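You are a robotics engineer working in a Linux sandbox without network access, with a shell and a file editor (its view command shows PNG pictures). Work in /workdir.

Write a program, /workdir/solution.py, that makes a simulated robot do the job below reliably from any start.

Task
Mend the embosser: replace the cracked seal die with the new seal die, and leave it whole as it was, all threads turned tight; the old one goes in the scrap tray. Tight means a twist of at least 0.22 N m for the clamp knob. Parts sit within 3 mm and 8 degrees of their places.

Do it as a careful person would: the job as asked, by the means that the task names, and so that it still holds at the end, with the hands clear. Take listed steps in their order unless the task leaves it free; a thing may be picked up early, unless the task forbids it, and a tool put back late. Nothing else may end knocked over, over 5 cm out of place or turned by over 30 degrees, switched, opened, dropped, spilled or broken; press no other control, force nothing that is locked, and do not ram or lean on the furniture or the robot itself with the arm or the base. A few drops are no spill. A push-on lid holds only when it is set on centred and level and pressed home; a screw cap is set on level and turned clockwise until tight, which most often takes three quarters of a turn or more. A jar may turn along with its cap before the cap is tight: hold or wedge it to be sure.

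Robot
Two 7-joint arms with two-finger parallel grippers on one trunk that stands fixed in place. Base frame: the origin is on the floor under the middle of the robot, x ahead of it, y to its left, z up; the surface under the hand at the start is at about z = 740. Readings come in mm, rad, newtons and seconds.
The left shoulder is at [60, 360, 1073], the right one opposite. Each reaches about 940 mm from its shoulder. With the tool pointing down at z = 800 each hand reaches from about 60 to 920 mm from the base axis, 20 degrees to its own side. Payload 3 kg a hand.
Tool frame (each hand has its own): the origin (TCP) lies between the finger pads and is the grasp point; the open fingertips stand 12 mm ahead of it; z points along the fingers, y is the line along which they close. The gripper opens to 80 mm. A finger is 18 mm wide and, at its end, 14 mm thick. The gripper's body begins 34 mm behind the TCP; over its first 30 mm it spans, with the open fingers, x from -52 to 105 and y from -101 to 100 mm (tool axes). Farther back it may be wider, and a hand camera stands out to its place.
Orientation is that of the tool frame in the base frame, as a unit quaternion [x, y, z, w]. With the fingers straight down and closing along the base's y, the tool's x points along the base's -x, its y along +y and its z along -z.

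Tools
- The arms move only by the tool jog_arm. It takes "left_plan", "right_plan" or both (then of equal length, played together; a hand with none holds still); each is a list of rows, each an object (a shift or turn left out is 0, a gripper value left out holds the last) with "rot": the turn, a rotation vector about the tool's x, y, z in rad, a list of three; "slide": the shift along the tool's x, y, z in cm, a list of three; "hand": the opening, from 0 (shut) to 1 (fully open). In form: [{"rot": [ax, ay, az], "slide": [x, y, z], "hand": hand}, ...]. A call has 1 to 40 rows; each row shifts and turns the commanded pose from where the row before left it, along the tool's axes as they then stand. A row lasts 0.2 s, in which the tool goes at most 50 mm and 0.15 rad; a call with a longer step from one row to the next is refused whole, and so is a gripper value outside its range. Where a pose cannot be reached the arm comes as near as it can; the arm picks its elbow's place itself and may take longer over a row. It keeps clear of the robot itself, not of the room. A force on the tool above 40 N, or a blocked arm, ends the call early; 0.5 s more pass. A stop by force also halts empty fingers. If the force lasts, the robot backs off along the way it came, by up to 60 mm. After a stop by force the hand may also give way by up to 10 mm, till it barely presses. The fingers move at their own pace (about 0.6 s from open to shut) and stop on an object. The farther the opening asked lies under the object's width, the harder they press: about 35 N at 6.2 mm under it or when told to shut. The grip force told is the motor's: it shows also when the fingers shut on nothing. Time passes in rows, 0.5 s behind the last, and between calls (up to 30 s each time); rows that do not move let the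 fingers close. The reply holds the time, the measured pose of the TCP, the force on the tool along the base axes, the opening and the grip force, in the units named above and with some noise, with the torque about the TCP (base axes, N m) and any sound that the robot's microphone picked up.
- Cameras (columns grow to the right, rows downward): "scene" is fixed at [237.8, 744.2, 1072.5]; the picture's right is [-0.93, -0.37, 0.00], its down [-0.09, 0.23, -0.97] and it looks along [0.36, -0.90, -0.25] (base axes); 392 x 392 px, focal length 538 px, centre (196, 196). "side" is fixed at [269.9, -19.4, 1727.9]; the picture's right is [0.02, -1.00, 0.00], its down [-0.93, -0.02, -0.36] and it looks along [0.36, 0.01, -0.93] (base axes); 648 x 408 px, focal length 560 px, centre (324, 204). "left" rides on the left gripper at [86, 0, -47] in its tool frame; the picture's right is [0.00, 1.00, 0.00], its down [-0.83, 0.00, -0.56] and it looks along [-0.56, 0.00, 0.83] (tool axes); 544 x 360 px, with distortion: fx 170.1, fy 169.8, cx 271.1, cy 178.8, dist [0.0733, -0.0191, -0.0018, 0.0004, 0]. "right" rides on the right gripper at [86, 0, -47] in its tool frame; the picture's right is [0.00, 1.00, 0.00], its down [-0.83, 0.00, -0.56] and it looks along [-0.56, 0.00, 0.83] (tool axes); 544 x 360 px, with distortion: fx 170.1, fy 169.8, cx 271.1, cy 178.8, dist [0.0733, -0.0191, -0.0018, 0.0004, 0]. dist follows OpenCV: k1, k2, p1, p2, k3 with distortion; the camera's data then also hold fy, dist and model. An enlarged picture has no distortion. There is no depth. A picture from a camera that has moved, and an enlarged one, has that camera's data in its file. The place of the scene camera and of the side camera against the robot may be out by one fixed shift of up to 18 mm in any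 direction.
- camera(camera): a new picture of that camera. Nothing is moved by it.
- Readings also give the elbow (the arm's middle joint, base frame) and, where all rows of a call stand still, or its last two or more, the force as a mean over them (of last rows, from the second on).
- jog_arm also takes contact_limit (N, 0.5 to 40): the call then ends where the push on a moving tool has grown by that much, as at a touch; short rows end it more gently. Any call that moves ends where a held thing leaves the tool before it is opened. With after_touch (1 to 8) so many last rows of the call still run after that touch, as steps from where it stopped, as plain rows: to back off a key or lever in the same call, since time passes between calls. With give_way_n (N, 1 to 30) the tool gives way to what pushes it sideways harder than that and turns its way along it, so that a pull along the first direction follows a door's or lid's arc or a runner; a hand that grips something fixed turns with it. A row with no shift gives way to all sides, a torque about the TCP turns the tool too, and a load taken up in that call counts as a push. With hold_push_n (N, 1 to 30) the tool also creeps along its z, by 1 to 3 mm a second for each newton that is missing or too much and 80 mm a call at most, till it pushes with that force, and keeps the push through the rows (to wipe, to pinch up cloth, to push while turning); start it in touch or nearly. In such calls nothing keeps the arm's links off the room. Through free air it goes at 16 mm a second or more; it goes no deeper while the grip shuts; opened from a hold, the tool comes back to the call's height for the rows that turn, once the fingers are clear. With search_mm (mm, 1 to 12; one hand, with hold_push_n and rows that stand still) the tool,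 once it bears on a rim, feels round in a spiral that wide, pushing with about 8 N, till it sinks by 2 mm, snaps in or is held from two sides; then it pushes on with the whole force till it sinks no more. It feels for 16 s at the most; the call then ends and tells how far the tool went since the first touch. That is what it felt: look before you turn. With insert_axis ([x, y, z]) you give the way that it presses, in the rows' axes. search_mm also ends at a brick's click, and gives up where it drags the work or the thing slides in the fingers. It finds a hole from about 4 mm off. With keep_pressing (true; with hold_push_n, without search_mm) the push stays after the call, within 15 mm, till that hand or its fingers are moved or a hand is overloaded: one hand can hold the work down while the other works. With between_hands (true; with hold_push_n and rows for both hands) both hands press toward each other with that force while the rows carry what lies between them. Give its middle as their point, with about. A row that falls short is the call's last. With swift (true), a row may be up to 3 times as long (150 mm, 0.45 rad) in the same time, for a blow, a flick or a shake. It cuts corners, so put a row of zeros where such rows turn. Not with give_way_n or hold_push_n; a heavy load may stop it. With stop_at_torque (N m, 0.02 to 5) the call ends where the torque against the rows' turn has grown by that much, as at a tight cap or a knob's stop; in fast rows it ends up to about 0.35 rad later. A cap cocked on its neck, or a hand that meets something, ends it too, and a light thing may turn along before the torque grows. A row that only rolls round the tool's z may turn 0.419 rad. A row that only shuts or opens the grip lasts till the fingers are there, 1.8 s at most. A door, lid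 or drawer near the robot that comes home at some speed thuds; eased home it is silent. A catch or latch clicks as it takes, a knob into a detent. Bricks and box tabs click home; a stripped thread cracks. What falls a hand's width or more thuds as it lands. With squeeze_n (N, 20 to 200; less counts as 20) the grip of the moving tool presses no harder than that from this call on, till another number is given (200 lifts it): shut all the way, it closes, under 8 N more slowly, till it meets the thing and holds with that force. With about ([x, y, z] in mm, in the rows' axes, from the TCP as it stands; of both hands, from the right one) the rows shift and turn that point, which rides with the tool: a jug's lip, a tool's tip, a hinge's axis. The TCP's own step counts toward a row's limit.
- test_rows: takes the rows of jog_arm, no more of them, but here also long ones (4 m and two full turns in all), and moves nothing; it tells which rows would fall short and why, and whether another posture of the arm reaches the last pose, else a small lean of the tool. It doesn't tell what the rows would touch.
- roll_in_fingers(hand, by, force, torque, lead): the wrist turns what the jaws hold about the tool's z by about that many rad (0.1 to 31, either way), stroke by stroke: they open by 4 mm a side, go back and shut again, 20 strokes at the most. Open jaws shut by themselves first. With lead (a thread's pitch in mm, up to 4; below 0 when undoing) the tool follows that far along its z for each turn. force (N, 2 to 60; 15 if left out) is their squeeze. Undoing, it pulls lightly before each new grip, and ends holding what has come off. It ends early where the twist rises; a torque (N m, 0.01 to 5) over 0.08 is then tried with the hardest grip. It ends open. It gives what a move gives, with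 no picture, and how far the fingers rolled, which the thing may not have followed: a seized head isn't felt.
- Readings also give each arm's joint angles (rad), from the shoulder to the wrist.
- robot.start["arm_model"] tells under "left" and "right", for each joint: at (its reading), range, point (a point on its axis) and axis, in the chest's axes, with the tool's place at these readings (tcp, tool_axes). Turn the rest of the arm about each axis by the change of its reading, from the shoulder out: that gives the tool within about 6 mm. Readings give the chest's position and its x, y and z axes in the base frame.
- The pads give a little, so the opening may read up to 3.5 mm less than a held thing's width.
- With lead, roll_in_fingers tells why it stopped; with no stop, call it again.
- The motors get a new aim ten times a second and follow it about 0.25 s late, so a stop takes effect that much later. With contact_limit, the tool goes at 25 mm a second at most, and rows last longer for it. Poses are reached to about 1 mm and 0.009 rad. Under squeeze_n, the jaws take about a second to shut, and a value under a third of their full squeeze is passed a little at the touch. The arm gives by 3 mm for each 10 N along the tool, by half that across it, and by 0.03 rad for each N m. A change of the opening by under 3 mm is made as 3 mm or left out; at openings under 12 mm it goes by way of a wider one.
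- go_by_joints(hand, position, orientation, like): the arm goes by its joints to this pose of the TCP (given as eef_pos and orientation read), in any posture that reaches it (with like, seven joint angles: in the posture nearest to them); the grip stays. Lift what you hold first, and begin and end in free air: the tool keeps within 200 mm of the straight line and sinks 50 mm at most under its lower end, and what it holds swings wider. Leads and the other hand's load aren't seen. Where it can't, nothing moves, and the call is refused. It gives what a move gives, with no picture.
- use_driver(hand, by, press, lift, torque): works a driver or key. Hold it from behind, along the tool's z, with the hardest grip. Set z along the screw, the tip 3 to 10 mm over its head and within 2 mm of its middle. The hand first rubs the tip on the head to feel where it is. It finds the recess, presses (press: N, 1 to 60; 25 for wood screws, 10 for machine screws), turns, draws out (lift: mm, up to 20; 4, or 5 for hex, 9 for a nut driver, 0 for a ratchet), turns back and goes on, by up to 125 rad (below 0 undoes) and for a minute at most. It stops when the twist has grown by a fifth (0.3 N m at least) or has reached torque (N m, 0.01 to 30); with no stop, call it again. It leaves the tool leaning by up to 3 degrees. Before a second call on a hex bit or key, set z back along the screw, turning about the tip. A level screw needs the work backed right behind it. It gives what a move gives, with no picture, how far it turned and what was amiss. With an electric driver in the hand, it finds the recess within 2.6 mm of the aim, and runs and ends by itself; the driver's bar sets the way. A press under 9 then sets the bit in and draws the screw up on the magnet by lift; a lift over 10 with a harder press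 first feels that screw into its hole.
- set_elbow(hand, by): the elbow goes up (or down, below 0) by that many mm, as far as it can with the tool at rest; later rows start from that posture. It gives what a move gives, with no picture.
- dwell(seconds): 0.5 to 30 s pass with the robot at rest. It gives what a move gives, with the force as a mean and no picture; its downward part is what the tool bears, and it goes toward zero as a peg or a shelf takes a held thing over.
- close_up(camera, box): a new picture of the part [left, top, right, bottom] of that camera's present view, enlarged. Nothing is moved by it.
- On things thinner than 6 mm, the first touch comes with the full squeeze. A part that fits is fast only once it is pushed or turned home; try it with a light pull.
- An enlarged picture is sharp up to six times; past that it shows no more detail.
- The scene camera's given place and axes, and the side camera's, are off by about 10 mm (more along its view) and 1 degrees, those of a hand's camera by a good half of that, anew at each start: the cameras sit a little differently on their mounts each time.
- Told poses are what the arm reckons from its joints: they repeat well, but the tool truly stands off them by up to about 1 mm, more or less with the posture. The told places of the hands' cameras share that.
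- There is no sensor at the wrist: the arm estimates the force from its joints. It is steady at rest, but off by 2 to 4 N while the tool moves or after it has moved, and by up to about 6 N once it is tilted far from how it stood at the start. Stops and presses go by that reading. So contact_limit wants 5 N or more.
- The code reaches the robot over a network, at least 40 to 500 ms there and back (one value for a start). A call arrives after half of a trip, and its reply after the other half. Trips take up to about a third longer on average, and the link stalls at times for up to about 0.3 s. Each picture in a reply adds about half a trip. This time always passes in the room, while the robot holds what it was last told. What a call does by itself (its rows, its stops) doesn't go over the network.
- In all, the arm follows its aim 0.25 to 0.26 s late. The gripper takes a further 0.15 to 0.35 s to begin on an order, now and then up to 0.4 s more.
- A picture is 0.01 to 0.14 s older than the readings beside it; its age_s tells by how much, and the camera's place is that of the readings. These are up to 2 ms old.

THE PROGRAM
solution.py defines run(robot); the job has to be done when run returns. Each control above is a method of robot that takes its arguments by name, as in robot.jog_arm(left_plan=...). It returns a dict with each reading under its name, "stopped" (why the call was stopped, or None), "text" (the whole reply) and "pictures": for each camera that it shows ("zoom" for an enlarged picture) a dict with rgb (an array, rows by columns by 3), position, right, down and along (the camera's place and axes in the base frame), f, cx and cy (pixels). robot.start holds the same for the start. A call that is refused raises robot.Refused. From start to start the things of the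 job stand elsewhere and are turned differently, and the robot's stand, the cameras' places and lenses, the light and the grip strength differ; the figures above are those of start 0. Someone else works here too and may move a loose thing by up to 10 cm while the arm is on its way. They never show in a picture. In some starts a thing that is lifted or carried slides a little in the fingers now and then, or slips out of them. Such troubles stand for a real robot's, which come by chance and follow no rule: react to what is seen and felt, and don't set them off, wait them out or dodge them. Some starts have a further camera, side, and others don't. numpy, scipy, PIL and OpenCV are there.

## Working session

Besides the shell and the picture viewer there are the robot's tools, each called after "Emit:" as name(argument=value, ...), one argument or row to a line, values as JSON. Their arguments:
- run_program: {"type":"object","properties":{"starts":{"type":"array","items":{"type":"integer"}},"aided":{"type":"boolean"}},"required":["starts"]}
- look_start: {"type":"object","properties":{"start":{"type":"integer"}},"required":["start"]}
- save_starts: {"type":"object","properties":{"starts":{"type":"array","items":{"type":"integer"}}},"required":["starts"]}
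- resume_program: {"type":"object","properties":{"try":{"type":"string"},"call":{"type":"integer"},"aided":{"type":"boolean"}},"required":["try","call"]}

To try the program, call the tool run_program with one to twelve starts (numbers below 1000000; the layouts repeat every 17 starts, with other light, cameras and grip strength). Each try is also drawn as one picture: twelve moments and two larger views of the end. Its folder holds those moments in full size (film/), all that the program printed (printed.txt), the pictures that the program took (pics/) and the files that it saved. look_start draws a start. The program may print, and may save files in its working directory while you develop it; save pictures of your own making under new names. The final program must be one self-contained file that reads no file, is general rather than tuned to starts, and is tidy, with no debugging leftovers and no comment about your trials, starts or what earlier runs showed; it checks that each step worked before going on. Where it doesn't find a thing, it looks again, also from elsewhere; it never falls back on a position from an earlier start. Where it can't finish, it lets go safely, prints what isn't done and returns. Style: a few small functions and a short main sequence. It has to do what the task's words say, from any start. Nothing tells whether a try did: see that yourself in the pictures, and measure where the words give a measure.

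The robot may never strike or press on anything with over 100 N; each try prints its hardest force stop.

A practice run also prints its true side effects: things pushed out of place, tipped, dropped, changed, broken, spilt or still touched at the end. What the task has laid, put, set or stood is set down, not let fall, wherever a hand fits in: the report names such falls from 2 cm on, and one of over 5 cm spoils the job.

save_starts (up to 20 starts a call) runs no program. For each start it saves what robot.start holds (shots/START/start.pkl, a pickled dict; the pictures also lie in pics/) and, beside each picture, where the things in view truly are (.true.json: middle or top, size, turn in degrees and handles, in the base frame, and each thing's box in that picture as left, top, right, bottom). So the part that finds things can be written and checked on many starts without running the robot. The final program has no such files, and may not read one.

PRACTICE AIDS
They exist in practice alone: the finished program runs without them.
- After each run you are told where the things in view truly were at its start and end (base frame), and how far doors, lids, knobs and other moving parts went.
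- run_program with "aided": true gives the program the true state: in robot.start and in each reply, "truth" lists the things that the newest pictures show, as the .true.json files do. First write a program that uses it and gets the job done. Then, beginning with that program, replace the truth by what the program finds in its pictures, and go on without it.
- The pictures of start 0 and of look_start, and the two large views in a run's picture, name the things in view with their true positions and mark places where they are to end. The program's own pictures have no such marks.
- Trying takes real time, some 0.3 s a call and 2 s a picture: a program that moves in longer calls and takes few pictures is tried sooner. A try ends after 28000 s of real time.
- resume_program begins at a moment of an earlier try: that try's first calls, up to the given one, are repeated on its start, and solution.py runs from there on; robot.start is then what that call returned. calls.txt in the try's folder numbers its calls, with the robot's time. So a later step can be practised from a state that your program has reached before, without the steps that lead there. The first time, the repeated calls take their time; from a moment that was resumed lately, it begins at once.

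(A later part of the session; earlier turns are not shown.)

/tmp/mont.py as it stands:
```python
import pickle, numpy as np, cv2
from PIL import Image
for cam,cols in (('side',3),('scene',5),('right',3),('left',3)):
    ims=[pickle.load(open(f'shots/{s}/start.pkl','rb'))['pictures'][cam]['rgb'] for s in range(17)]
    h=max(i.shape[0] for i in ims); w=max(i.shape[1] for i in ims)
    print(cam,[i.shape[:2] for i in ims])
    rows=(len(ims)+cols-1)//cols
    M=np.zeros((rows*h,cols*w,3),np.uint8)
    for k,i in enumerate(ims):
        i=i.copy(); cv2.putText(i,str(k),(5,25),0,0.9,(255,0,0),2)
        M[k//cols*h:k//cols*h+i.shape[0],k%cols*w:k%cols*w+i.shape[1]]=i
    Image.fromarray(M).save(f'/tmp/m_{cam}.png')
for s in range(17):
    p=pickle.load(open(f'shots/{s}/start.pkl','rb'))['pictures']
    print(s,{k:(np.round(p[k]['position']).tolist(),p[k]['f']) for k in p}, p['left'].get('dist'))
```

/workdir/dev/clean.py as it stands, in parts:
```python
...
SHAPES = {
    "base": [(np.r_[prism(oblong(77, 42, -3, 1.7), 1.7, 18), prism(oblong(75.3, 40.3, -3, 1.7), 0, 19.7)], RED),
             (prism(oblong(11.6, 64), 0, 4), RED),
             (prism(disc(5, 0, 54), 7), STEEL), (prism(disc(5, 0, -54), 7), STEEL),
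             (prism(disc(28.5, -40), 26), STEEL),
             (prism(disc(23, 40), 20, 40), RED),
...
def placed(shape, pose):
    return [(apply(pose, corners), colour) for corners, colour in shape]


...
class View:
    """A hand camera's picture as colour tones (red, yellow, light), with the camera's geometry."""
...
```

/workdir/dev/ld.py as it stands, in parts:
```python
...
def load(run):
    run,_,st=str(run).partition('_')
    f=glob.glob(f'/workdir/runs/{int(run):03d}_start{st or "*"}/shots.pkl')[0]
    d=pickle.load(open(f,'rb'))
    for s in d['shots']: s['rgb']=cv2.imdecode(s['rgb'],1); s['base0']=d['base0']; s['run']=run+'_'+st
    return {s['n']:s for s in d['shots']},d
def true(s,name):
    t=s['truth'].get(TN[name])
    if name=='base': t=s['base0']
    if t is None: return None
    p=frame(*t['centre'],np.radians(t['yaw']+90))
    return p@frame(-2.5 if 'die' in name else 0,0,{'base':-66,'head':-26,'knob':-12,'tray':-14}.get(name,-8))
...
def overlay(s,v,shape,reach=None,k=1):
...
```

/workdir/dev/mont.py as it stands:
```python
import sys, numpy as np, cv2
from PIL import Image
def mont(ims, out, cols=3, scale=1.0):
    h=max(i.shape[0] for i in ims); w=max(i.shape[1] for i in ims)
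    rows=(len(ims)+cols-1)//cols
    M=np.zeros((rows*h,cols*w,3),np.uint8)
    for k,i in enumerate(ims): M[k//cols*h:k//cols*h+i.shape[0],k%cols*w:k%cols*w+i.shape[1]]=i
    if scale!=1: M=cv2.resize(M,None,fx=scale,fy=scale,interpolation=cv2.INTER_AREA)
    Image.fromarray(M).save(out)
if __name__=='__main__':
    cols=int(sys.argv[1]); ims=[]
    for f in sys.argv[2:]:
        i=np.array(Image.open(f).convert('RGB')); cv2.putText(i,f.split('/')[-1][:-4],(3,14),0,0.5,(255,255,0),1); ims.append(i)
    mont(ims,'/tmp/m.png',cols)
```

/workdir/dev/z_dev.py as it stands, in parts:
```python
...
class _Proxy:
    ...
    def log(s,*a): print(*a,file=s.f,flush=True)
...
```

Emit:
run_program(
  starts=[0,1,4],
  aided=true,
)

```text
start 0: the program ran to its end; ended at 596 s after 154 calls; force stops 0; side effects: none; picture: runs/019_start0/film.png
truly, at the start (base frame, mm): seal die middle [587.0, -179.0, 748.0], turned 122.0 degrees; embosser head middle [630.0, -50.0, 806.0], turned -90.0 degrees; clamp knob middle [670.0, -50.0, 842.0], turned -90.0 degrees; cracked seal die middle [592.0, -50.0, 768.0], turned -90.0 degrees; scrap tray top [625.0, 230.0, 744.0], turned -90.0 degrees; scrap tray middle [625.0, 230.0, 754.0], turned -90.0 degrees; embosser plunger middle [590.0, -50.0, 815.0], slid to -0.0 (shut 0.0, open 4.0); leaflet middle [938.0, -167.0, 873.0], turned -89.0 degrees
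truly, at the end (base frame, mm): seal die middle [592.0, -50.0, 768.0], turned -90.0 degrees; embosser head middle [630.0, -50.0, 806.0], turned -90.0 degrees; clamp knob middle [670.0, -50.0, 842.0], turned -32.0 degrees; cracked seal die middle [624.0, 227.0, 752.0], turned 119.0 degrees; scrap tray top [625.0, 230.0, 744.0], turned -90.0 degrees; scrap tray middle [625.0, 230.0, 754.0], turned -90.0 degrees
truly, parts that move: embosser plunger slides from 0 (shut) to 4 (open) mm: -0 at the start, -0 to -0 on the way, -0 at the end
The embosser is mended.

start 1: the program ran to its end; ended at 292 s after 83 calls; force stops 0; side effects: none; picture: runs/019_start1/film.png
truly, at the start (base frame, mm): seal die middle [793.0, -17.0, 748.0], turned 139.0 degrees; embosser head middle [680.0, -50.0, 806.0], turned -90.0 degrees; clamp knob middle [720.0, -50.0, 842.0], turned -90.0 degrees; cracked seal die middle [642.0, -50.0, 768.0], turned -90.0 degrees; scrap tray top [675.0, 230.0, 744.0], turned -90.0 degrees; embosser plunger middle [640.0, -50.0, 815.0], slid to -0.0 (shut 0.0, open 4.0); scrap tray middle [675.0, 230.0, 754.0], turned -90.0 degrees
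truly, at the end (base frame, mm): seal die middle [793.0, -17.0, 748.0], turned 139.0 degrees; embosser head middle [561.0, -220.0, 766.0], turned -91.0 degrees; clamp knob middle [560.0, 80.0, 752.0], turned 90.0 degrees; cracked seal die middle [642.0, -50.0, 768.0], turned -90.0 degrees; scrap tray top [675.0, 230.0, 744.0], turned -90.0 degrees; embosser plunger middle [521.0, -220.0, 775.0], slid to -0.0 (shut 0.0, open 4.0)
truly, parts that move: embosser plunger slides from 0 (shut) to 4 (open) mm: -0 at the start, -0 to -0 on the way, -0 at the end
Trying again: the arm stopped short of its goal
Trying again: the arm stopped short of its goal
Trying again: the arm stopped short of its goal
Trying again: the arm stopped short of its goal
Trying again: the arm stopped short of its goal
Trying again: the arm stopped short of its goal
Traceback (most recent call last):
  File "solution.py", line 849, in run
    try: _run(_P)
         ~~~~^^^^
  File "solution.py", line 779, in run
    bring(cell, name, where)
    ~~~~~^^^^^^^^^^^^^^^^^^^
  File "solution.py", line 768, in bring
    raise Failure(f"the {name} could not be brought to the {where}")
<run_path>.Failure: the old die could not be brought to the tray

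start 4: the program ran to its end; ended at 548 s after 142 calls; force stops 0; side effects: none; picture: runs/019_start4/film.png
truly, at the start (base frame, mm): seal die middle [690.0, -242.0, 748.0], turned 44.0 degrees; embosser head middle [630.0, -150.0, 806.0], turned -90.0 degrees; clamp knob middle [670.0, -150.0, 842.0], turned -90.0 degrees; cracked seal die middle [592.0, -150.0, 768.0], turned -90.0 degrees; scrap tray top [625.0, 130.0, 744.0], turned -90.0 degrees; scrap tray middle [625.0, 130.0, 754.0], turned -90.0 degrees; embosser plunger middle [590.0, -150.0, 815.0], slid to -0.0 (shut 0.0, open 4.0)
truly, at the end (base frame, mm): seal die middle [592.0, -150.0, 768.0], turned -91.0 degrees; embosser head middle [630.0, -150.0, 806.0], turned -90.0 degrees; clamp knob middle [670.0, -150.0, 842.0], turned 76.0 degrees; cracked seal die middle [622.0, 129.0, 752.0], turned 120.0 degrees; scrap tray top [625.0, 130.0, 744.0], turned -90.0 degrees; embosser plunger middle [590.0, -150.0, 815.0], slid to -0.0 (shut 0.0, open 4.0); scrap tray middle [625.0, 130.0, 754.0], turned -90.0 degrees
truly, parts that move: embosser plunger slides from 0 (shut) to 4 (open) mm: -0 at the start, -0 to -0 on the way, -0 at the end
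The embosser is mended.
```

```bash
cd /workdir; cat > dev/lg.sh <<'E'
# usage: lg.sh run start from to  (call numbers)
f=$(ls -d /workdir/runs/$(printf %03d $1)_start$2)/log.txt
awk -v a=${3:-0} -v b=${4:-9999} '/^[0-9]+ /{n=$1} n>=a&&n<=b' $f | grep -v '^  File\|^    [a-z~]\|^     *[~^]' | sed -e "s/'contact_limit'/cl/; s/ jog_//; s/ (right hand)//; s/ (left hand)//; s/n row .*: the force on the tool changed by as much as was asked/TOUCH/; s/hand out of reach, approached as far as the arm can/OOR/; s/, / /g; s/  */ /g" | cut -c1-${5:-220}
E
bash dev/lg.sh 19 0 84 200; echo; bash dev/lg.sh 19 1 44 60 330
```

```text
84 camera left < locate pick
 spot new die True [0.88] new die at [ 589.2 -178.3 740. ] ypr [-135. 0. 0.] ERR [ 0.1 -0.6 0. ] 13.0 tilt 0 0.0s
85 close_up left < measure g
 measure True [0.78 0.7 0.55 0.44 0.47 0.52 0.55 0.79] new die at [ 590.3 -178. 740. ] ypr [-145.1 0. -0. ] ERR [ 1.1 -0.4 -0. ] 2.9 tilt 0 0.5s
 route new die embosser -> embosser left grasp yaw -0 tilt 0 goal [590. -51. 760.] 0 0.0s
86 t318 l 1 [573.2 -179.7 858.0] yaw -150 F [0.4 -0.9 2.4] Mz 0.09 op 52.1 0.1 q 0.3 1.0 0.7 -1.5 
87 t318 l 1 [589.7 -178.1 857.7] yaw -145 F [-0.9 -0.5 1.6] Mz -0.05 op 52.1 0.1 q 0.4 1.0 0.7 -1.5 
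88 t320 l 2 [590.9 -178.7 794.9] yaw -145 F [1.0 -0.2 -1.3] Mz 0.06 op 52.1 0.0 q 0.4 1.1 0.6 -1.4 
89 close_up left < measure g
 measure True [0.93] new die at [ 589.5 -178.4 740. ] ypr [-143.8 0. -0. ] ERR [ 0.3 -0.7 -0. ] 4.2 tilt 0 0.1s
90 t321 l 1 [589.9 -177.5 780.6] yaw -144 F [-0.6 -0.5 0.1] Mz -0.1 op 52.1 0.2 q 0.4 1.2 0.6 -1.4 
91 t323 l 6 {cl: 7} [589.2 -178.7 759.1] yaw -144 F [0.6 1.0 -0.5] Mz 0.11 op 52.1 0.1 q 0.4 1.2 0.6 -1.4 
92 t324 l 1 [589.6 -178.6 759.2] yaw -144 F [1.0 0.6 -0.4] Mz 0.11 op 40.9 34.7 q 0.4 1.2 0.6 -1.4 
93 t326 l 4 [588.9 -178.3 779.0] yaw -144 F [1.0 0.7 -3.2] Mz -0.13 op 40.9 35.1 q 0.4 1.2 0.6 -1.4 
94 close_up left < inspect_load g
 load [0.97] EXPECT new die at [ 588.8 -178.1 759.8] ypr [-143.8 0. -0. ] ERR [-0.4 -0.4 -0.2] 5.2 tilt 0 
 FIT new die at [ 589.4 -179.3 760.4] ypr [-148. 1.1 -0.2] ERR [ 0.3 -1.6 0.4] 1.0 tilt 0
 route new die embosser -> embosser left grasp yaw 0 tilt 0 goal [590. -51. 760.] 0 0.0s
95 t327 l 2 [589.1 -178.8 824.6] yaw -144 F [0.0 -0.3 -1.6] Mz -0.02 op 40.9 35.1 q 0.4 1.1 0.7 -1.4 
96 t331 l 18 [590.7 -51.0 825.9] yaw 0 F [-0.4 0.4 -1.5] Mz -0.03 op 40.9 34.9 q 0.4 0.7 0.3 0.8 
97 t332 l 1 [590.6 -50.4 805.0] yaw 1 F [-0.8 0.0 -0.7] Mz 0.13 op 40.9 34.9 q 0.4 0.8 0.3 0.8 
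98 close_up left < inspect_load g
 load [1.0] EXPECT new die at [590.6 -50.7 785.8] ypr [ 0.5 0. -0. ] ERR [ 1.1 -0.9 -0.2] 5.5 tilt 0 
 FIT new die at [590. -49. 786.9] ypr [-4.2 0.2 0. ] ERR [0.5 0.8 0.9] 0.8 tilt 0
99 t334 l 2 [590.2 -50.0 790.4] yaw 0 F [0.5 -0.4 -0.2] Mz 0.12 op 40.9 34.5 q 0.4 0.8 0.3 0.8 
100 t335 l 5 {cl: 5} [590.6 -50.1 784.7] yaw 0 F [1.1 -0.5 -1.5] Mz 0.0 op 40.9 34.9 q 0.4 0.8 0.3 0.8 iTOUCH 
101 t344 l 5 {'hold_push_n': 8 'search_mm': 3} [591.6 -49.3 782.2] yaw 1 F [0.7 -0.7 -2.6] Mz -0.01 op 40.9 35.3 q 0.4 0.8 0.2 0.8 ed in row 5: it sank and bears again or is held from two sides ['the left tool went since
102 t345 l 2 {cl: 5} [592.0 -49.5 781.7] yaw 1 F [0.2 -1.2 -1.6] Mz 0.15 op 40.9 34.3 q 0.4 0.8 0.2 0.8 iTOUCH 
103 t362 l 5 {'hold_push_n': 8 'search_mm': 3} [591.3 -50.1 778.5] yaw 6 F [-0.4 0.9 5.7] Mz 0.01 op 40.9 35.2 q 0.5 0.8 0.2 0.9 ['the left tool went since the first touch: [-1.6 -0.1 -2.8]']
104 t363 l 1 {cl: 5} [591.2 -50.1 778.5] yaw 5 F [1.3 1.0 6.4] Mz 0.02 op 40.9 34.9 q 0.5 0.8 0.2 0.9 
105 t365 l 1 [591.1 -50.0 778.5] yaw 5 F [0.8 -0.4 0.6] Mz -0.02 op 51.9 0.1 q 0.5 0.8 0.2 0.9 
106 t367 l 5 [589.9 -50.2 834.2] yaw 5 F [0.6 -0.2 -1.1] Mz 0.0 op 51.9 0.1 q 0.4 0.7 0.2 0.9 
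 route head embosser -> embosser right grasp yaw -0 tilt 0 goal [630. -51. 780.] 0 0.0s
107 t368 l 4 [590.1 -50.0 970.5] yaw 5 F [-0.5 -0.9 -1.0] Mz -0.03 op 51.9 0.0 q 0.4 0.5 0.3 0.8 
108 t373 l 14 [558.7 498.7 978.3] yaw 0 F [0.6 -0.4 -0.8] Mz 0.06 op 51.9 0.2 q -0.2 0.0 -0.1 -0.3 
109 t375 r 5 [586.2 -311.6 979.6] yaw 0 F [2.9 2.8 -2.6] Mz 0.05 op 38.9 0.0 q 0.1 0.1 -0.0 0.1 
110 t377 r 2 [587.2 -308.9 920.4] yaw 0 F [1.1 0.5 -1.5] Mz -0.07 op 38.9 0.1 q 0.1 0.2 -0.0 0.1 
111 camera right < locate pick
 spot head True [0.8] head at [ 561.4 -311. 740. ] ypr [0. 0. 0.] ERR [ 0.4 -1. 0. ] 0.0 tilt 0 0.5s
112 close_up right < measure g
 measure True [0.86 0.86 0.86] head at [ 560.8 -310.5 740. ] ypr [-0.8 0. -0. ] ERR [-0.2 -0.5 -0. ] -0.8 tilt 0 0.2s
 route head embosser -> embosser right grasp yaw -0 tilt 0 goal [630. -50. 780.] -0 0.0s
113 t379 r 1 [587.2 -309.0 920.3] yaw 0 F [0.8 0.5 -1.4] Mz -0.07 op 38.9 0.2 q 0.1 0.2 -0.0 0.1 
114 t380 r 1 [566.3 -310.7 920.8] yaw -1 F [2.3 1.2 -0.2] Mz 0.23 op 38.9 0.0 q 0.1 0.1 -0.0 0.1 
115 t381 r 2 [566.9 -310.8 842.6] yaw -0 F [0.9 1.7 -1.0] Mz -0.06 op 38.9 0.1 q 0.1 0.3 -0.0 0.1 
116 close_up right < measure g
 measure True [0.64] head at [ 561.5 -310.1 740. ] ypr [-1. 0. -0.] ERR [ 0.5 -0.1 0. ] -1.0 tilt 0 0.1s
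117 t383 r 3 [567.3 -310.0 804.1] yaw -1 F [1.7 -0.1 1.0] Mz 0.03 op 38.9 0.0 q 0.1 0.4 -0.0 0.1 
118 t385 r 6 {cl: 7} [567.9 -309.7 781.3] yaw -1 F [1.7 1.1 1.6] Mz -0.02 op 38.9 0.1 q 0.1 0.5 -0.0 0.1 
119 t386 r 1 [567.7 -309.8 781.2] yaw -1 F [2.9 1.0 2.3] Mz -0.01 op 27.9 35.1 q 0.1 0.5 -0.0 0.1 
120 t387 r 4 [567.7 -309.6 801.0] yaw -1 F [0.4 0.6 -8.1] Mz 0.0 op 27.9 34.8 q 0.1 0.4 -0.0 0.1 
121 close_up right < inspect_load g
 load [0.62] EXPECT head at [ 561.6 -309.9 759.8] ypr [-1. -0.1 0. ] ERR [ 0.6 0.1 -0.2] 0.0 tilt 0 
 FIT head at [ 561.1 -309. 762.1] ypr [-0.2 -0.6 -0.4] ERR [0.1 1. 2.1] 0.8 tilt 0
 route head embosser -> embosser right grasp yaw 0 tilt 0 goal [630. -50. 780.] -0 0.0s
122 t389 r 5 [568.2 -309.3 905.3] yaw -1 F [2.1 0.3 -6.0] Mz 0.05 op 27.9 35.1 q 0.1 0.1 -0.0 0.1 
123 t392 r 11 [637.0 -50.2 905.0] yaw -0 F [1.6 1.4 -6.2] Mz 0.13 op 27.9 35.1 q 0.4 0.5 0.1 0.5 
124 close_up right < inspect_load g
 load [0.58] EXPECT head at [630.9 -50.7 863.8] ypr [-0.5 -0.1 -0.1] ERR [ 0.9 -0.7 -0.2] 0.5 tilt 0 
 FIT head at [629.9 -49.8 866. ] ypr [-0.6 -0.7 -0.3] ERR [-0.1 0.2 2. ] 0.4 tilt 0
125 t393 r 2 [636.3 -50.1 891.0] yaw -0 F [2.1 2.6 -4.8] Mz -0.07 op 27.9 35.1 q 0.4 0.5 0.1 0.5 
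126 t399 r 25 {cl: 5} [636.9 -49.8 821.4] yaw 0 F [1.1 -0.2 -5.0] Mz -0.05 op 27.9 35.1 q 0.4 0.7 0.1 0.5 row 25: the force on the tool changed by as much as was asked 
127 t400 r 1 [636.3 -50.1 821.8] yaw 0 F [3.2 1.3 -0.5] Mz -0.1 op 38.9 0.0 q 0.4 0.7 0.1 0.5 
128 t402 r 5 [635.8 -49.6 881.2] yaw 0 F [1.5 0.4 -3.1] Mz 0.07 op 38.9 0.1 q 0.4 0.6 0.1 0.5 
 route knob embosser -> embosser right grasp yaw 68 tilt 0 goal [670. -50. 837.] 67 0.0s
129 t403 r 1 [635.9 -49.4 891.0] yaw 0 F [-0.2 0.0 -1.6] Mz 0.08 op 38.9 0.0 q 0.4 0.5 0.1 0.5 
130 t404 r 4 [556.9 80.3 890.6] yaw -0 F [3.8 1.3 -0.9] Mz -0.08 op 38.9 0.1 q 0.6 0.6 0.1 0.8 
131 t406 r 1 [556.7 81.7 863.5] yaw -0 F [1.6 0.9 -0.1] Mz -0.11 op 38.9 0.1 q 0.6 0.6 0.1 0.8 
132 camera right < locate pick
 spot knob True [0.94] knob at [529.7 79.3 740. ] ypr [0. 0. 0.] ERR [-1.3 -0.7 0. ] 0.0 tilt 0 0.1s
133 close_up right < measure g
 measure True [1.0 1.0 1.0] knob at [530.2 80. 740. ] ypr [-0.5 0. 0. ] ERR [-0.8 0. 0. ] -0.5 tilt 0 0.2s
 route knob embosser -> embosser right grasp yaw 68 tilt 0 goal [670. -50. 837.] 67 0.0s
134 t408 r 1 [556.7 81.7 863.6] yaw -0 F [1.7 0.9 -0.1] Mz -0.12 op 47.1 0.1 q 0.6 0.6 0.1 0.8 
135 t410 r 9 [529.3 80.1 864.0] yaw 67 F [3.1 1.9 -1.4] Mz -0.08 op 47.1 0.2 q 0.4 0.6 0.3 -0.2 
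136 t411 r 2 [530.6 79.5 793.6] yaw 67 F [0.3 1.8 0.0] Mz -0.17 op 47.1 0.1 q 0.5 0.7 0.3 -0.2 
137 close_up right < measure g
 measure True [1.0] knob at [530.4 79.8 740. ] ypr [ 0.2 0. -0. ] ERR [-0.6 -0.2 0. ] 0.2 tilt 0 0.1s
138 t412 r 1 [530.5 79.6 780.5] yaw 68 F [2.1 1.1 -1.7] Mz 0.03 op 47.1 0.1 q 0.5 0.7 0.3 -0.2 
139 t414 r 6 {cl: 7} [530.4 80.1 759.9] yaw 68 F [1.1 1.9 1.1] Mz 0.13 op 47.1 0.1 q 0.5 0.8 0.3 -0.2 
140 t416 r 1 [530.4 80.2 759.5] yaw 68 F [0.8 0.3 -0.5] Mz 0.06 op 35.2 35.0 q 0.5 0.8 0.3 -0.2 
141 t417 r 4 [530.4 79.8 779.3] yaw 68 F [2.5 1.6 -3.4] Mz -0.03 op 35.2 34.4 q 0.5 0.8 0.3 -0.2 
142 close_up right < inspect_load g
 load [0.74] EXPECT knob at [530.4 79.4 759.8] ypr [ 0.2 0. -0. ] ERR [-0.6 -0.6 -0.2] 0.2 tilt 0 
 FIT knob at [530.6 77.1 762.6] ypr [-0.2 -0.9 -5.3] ERR [-0.4 -2.9 2.6] -0.3 tilt 0
 route knob embosser -> embosser right grasp yaw 67 tilt 0 goal [670. -50. 837.] 67 0.0s
143 t419 r 5 [530.2 79.4 883.4] yaw 68 F [1.8 1.7 -3.3] Mz -0.09 op 35.2 35.3 q 0.4 0.5 0.4 -0.3 
144 t422 r 9 [670.2 -49.3 883.7] yaw 135 F [1.8 0.5 -1.3] Mz 0.0 op 35.2 34.7 q 0.0 0.7 0.5 -1.6 
145 close_up right < inspect_load g
 load [0.68] EXPECT knob at [670.6 -49.4 864.2] ypr [67.4 0. -0.1] ERR [ 0.6 0.6 -0.8] 0.4 tilt 0 
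 FIT knob at [669.5 -49.4 865.1] ypr [67.6 0.7 -1.3] ERR [-0.5 0.6 0.1] 0.6 tilt 0
146 t424 r 2 [670.6 -50.6 870.2] yaw 135 F [1.4 2.3 -1.3] Mz -0.02 op 35.2 34.6 q 0.1 0.7 0.5 -1.6 
147 t426 r 6 {cl: 5} [670.0 -50.4 856.1] yaw 135 F [3.2 2.2 -0.4] Mz 0.03 op 35.2 34.8 q 0.1 0.7 0.5 -1.6 TOUCH 
148 roll t494 r {'by': 31 'lead': 1.25 'force': 15 'torque': 0.35} [669.9 -50.2 853.0] yaw -96 F [1.2 0.3 -0.2] Mz 0.09 op 53.9 0.1 q 0.7 0.7 -0.3 2.0 ['fingers rolled: 19.722' 'strokes: 7']
149 roll t561 r {'by': 31 'lead': 1.25 'force': 15 'torque': 0.35} [670.1 -49.5 850.5] yaw -96 F [0.4 2.0 -0.4] Mz -0.05 op 53.9 0.1 q 0.7 0.7 -0.3 2.0 ['fingers rolled: 15.708' 'strokes: 6']
150 roll t589 r {'by': 31 'lead': 1.25 'force': 15 'torque': 0.35} [669.2 -49.9 850.0] yaw -10 F [3.8 1.2 1.2] Mz -0.05 op 53.9 0.0 q 0.4 0.7 0.0 0.7 the twist at the wrist rose to the torque asked for ['fingers rolled: 
151 t590 r 1 [669.2 -49.9 850.0] yaw -10 F [3.9 1.1 1.3] Mz -0.05 op 46.9 0.0 q 0.4 0.7 0.0 0.7 
152 t592 r 5 [668.7 -50.0 910.4] yaw -10 F [2.2 1.1 -1.3] Mz 0.13 op 46.9 0.1 q 0.4 0.6 0.0 0.7 
153 t592 r 2 [668.5 -49.8 969.4] yaw -10 F [3.1 -0.8 -0.1] Mz 0.03 op 46.9 0.2 q 0.4 0.5 0.0 0.7 
154 t596 r 12 [558.8 -500.1 980.7] yaw -0 F [1.8 3.4 -1.4] Mz -0.06 op 46.9 0.1 q -0.0 0.0 -0.2 -0.3 
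>>> The embosser is mended.

44 t244 r 5 [566.0 -220.4 800.9] yaw -0 F [0.6 1.1 -4.1] Mz 0.07 op 28.1 35.2 q 0.3 0.4 -0.0 0.3 
45 close_up right < inspect_load g
 load [0.66] EXPECT head at [ 560. -220.3 759.7] ypr [0. 0.1 0.3] ERR [ 0. -0.3 0.7] 0.0 tilt 1 
 FIT head at [ 560.8 -221.1 761.1] ypr [-1.1 -1.3 0.1] ERR [ 0.8 -1.1 2.1] -1.1 tilt 1
46 t245 r 2 [565.9 -220.0 786.6] yaw -0 F [1.7 0.8 -6.1] Mz 0.07 op 28.1 35.5 q 0.3 0.5 -0.0 0.3 
47 t247 r 4 {cl: 6} [566.5 -219.9 782.6] yaw -1 F [-1.0 -0.2 -4.5] Mz 0.03 op 28.1 34.8 q 0.3 0.5 -0.0 0.3 TOUCH 
48 t248 r 1 [565.9 -219.4 782.7] yaw -1 F [0.2 1.7 0.2] Mz 0.06 op 39.1 0.0 q 0.3 0.5 -0.0 0.3 
49 t249 r 5 [565.7 -219.9 842.5] yaw -1 F [0.8 0.5 0.4] Mz 0.1 op 39.1 0.1 q 0.3 0.3 -0.0 0.3 
 route old die tray -> tray left grasp yaw -0 tilt 0 goal [678. 230. 744.] 30 0.1s
50 t251 r 4 [565.7 -220.3 969.7] yaw -0 F [0.5 0.9 -0.2] Mz 0.12 op 39.1 0.0 q 0.3 0.1 -0.0 0.3 
51 t254 r 7 [559.9 -499.4 980.5] yaw -0 F [-1.0 -0.3 -1.8] Mz 0.17 op 39.1 0.1 q -0.0 0.0 -0.3 -0.3 
52 t257 l 14 [710.1 -2.7 980.1] yaw 57 F [0.1 1.5 -0.6] Mz 0.01 op 80.2 0.0 q 0.5 0.7 0.1 1.5 
53 t259 l 3 [709.9 -2.7 899.9] yaw 57 F [0.7 -0.7 -0.6] Mz 0.06 op 80.2 0.1 q 0.5 0.8 0.1 1.5 
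54 close_up left < calibrate g
55 t261 l 8 [676.1 -49.2 899.7] yaw -0 F [0.1 0.1 -0.3] Mz 0.04 op 80.2 0.1 q 0.4 0.8 0.2 0.7 
56 close_up left < calibrate g
57 t264 l 11 [684.6 -75.8 899.9] yaw -80 F [-0.3 1.5 -1.6] Mz -0.06 op 80.2 0.1 q 0.3 0.9 0.4 -0.6 
58 close_up left < calibrate g
59 t267 l 8 [704.3 -27.6 899.8] yaw -136 F [0.4 1.1 -0.5] Mz 0.01 op 80.2 0.1 q 0.1 0.9 0.6 -1.6 
60 close_up left < calibrate g
 calibrate left [0.2 0.19 0.2 0.61] base at [680.7 -50. 740. ] ypr [ 0.7 0. -0. ] ERR [0.7 0. 0. ] 0.7 tilt 0 [ 2.2 -1.5 -6.6] [ 0.07 -0.29 -0.44] 1.7s
```

```bash
cd /workdir; bash dev/lg.sh 19 1 61 72 330; grep -h "calibrate [lr]" runs/019*/log.txt | cut -c1-200
```

```text
61 t270 l 7 [659.6 212.7 900.2] yaw -136 F [-0.3 0.7 0.1] Mz 0.08 op 80.2 0.1 q -0.4 0.5 0.7 -1.9 
62 t271 l 1 [659.7 212.4 868.2] yaw -136 F [0.7 1.2 0.0] Mz 0.06 op 80.2 0.0 q -0.4 0.6 0.6 -1.8 
63 camera left < locate pick
 spot tray True [0.78] tray at [ 540.3 -507.4 740. ] ypr [45. 0. 0.] ERR [-134.7 -737.4 0. ] 45.0 tilt 0 0.8s
64 t276 l 15 [425.3 -334.7 865.7] yaw 134 F [0.5 0.8 -0.8] Mz 0.12 op 80.2 0.1 q 0.7 1.2 0.8 -2.6 
65 camera left < locate pick
 spot tray False [0.0] 0.0s
66 t278 l 5 [425.5 -334.7 904.4] yaw 134 F [0.3 0.1 -1.4] Mz 0.07 op 80.2 0.1 q 0.7 1.1 0.8 -2.6 ['left OOR: row 2 (row 2: the arm would meet the other arm; short by 35.0 mm and 0.0 rad)']
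>>> Trying again: the arm stopped short of its goal
67 t279 l 1 [425.5 -334.6 904.1] yaw 134 F [0.1 0.1 -1.4] Mz 0.06 op 80.2 0.1 q 0.7 1.2 0.8 -2.6 
68 t280 l 4 [424.6 -335.0 905.3] yaw 134 F [-0.1 0.2 -1.1] Mz 0.04 op 80.2 0.1 q 0.7 1.2 0.8 -2.6 ['left OOR: row 1 (row 1: the arm would meet the other arm; short by 9.0 mm and 0.0 rad)']
 route old die tray -> tray right grasp yaw -0 tilt 0 goal [ 540. -507. 744.] 75 0.1s
69 t281 l 2 [424.6 -335.1 905.3] yaw 134 F [-0.1 0.3 -1.2] Mz 0.03 op 80.2 0.1 q 0.7 1.2 0.8 -2.6 ['left OOR: row 1 (row 1: the arm would meet the other arm; short by 32.0 mm and 0.0 rad)']
>>> Trying again: the arm stopped short of its goal
70 t282 l 1 [424.7 -335.1 905.3] yaw 134 F [-0.1 0.3 -1.0] Mz 0.02 op 80.2 0.0 q 0.7 1.2 0.8 -2.6 
71 t282 l 4 [424.6 -335.1 905.3] yaw 134 F [-0.1 0.2 -1.2] Mz 0.03 op 80.2 0.1 q 0.7 1.2 0.8 -2.6 ['left OOR: row 1 (row 1: the arm would meet the other arm; short by 10.0 mm and 0.0 rad)']
 route old die tray -> tray right grasp yaw -0 tilt 0 goal [ 540. -507. 744.] 75 0.1s
72 t283 l 2 [424.6 -335.1 905.3] yaw 134 F [-0.3 0.2 -1.1] Mz 0.04 op 80.2 0.0 q 0.7 1.2 0.8 -2.6 ['left OOR: row 1 (row 1: the arm would meet the other arm; short by 32.0 mm and 0.0 rad)']
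>>> Trying again: the arm stopped short of its goal
   calibrate right [0.33, 0.33, 0.33, 0.68] base at [629.9 -50.1 740. ] ypr [-0.2 -0.   0. ] ERR [-0.1 -0.1 -0. ] -0.2 tilt 0 [-0.4  2.1 -4. ] [ 0.   -0.14  0.27] 1.7s
   calibrate left [0.1, 0.12, 0.12, 0.64] base at [630.5 -50.5 740. ] ypr [ 0.3 -0.   0. ] ERR [ 0.5 -0.5 -0. ] 0.3 tilt 0 [-5.4  0.6 -7.6] [ 0.02 -0.48  0.01] 1.7s
   calibrate right [0.21, 0.22, 0.22, 0.64] base at [679.9 -50.  740. ] ypr [-0.3  0.  -0. ] ERR [-0.1 -0.   0. ] -0.3 tilt 0 [-1.6 -4.2  3.1] [-0.38  0.11  0.05] 1.8s
   calibrate left [0.2, 0.19, 0.2, 0.61] base at [680.7 -50.  740. ] ypr [ 0.7  0.  -0. ] ERR [0.7 0.  0. ] 0.7 tilt 0 [ 2.2 -1.5 -6.6] [ 0.07 -0.29 -0.44] 1.7s
   calibrate right [0.25, 0.25, 0.25, 0.69] base at [ 629.8 -149.8  740. ] ypr [ 0.1 -0.  -0. ] ERR [-0.2  0.2 -0. ] 0.1 tilt 0 [-2.1  3.5 -4. ] [0.03 0.86 0.46] 1.7s
```

```bash
cd /workdir; cat > dev/t_ov.py <<'E'
from ld import *
S,_=load('19_0'); ims=[]
for n in (142,137,121,116,89,85):
    s=S[n]; v=View(s,s['mount'])
    if s['held']: name=s['held'][0]; p=s['tool']@s['held'][1]
    else:
        name={137:'knob',116:'head'}.get(n,'new die'); p=true(s,name)
    ims.append(overlay(s,v,placed(SHAPES[name],p),3,1.5))
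mont(ims,'/tmp/m.png',2)
E
python3 dev/t_ov.py
```

```text
(no output)
```

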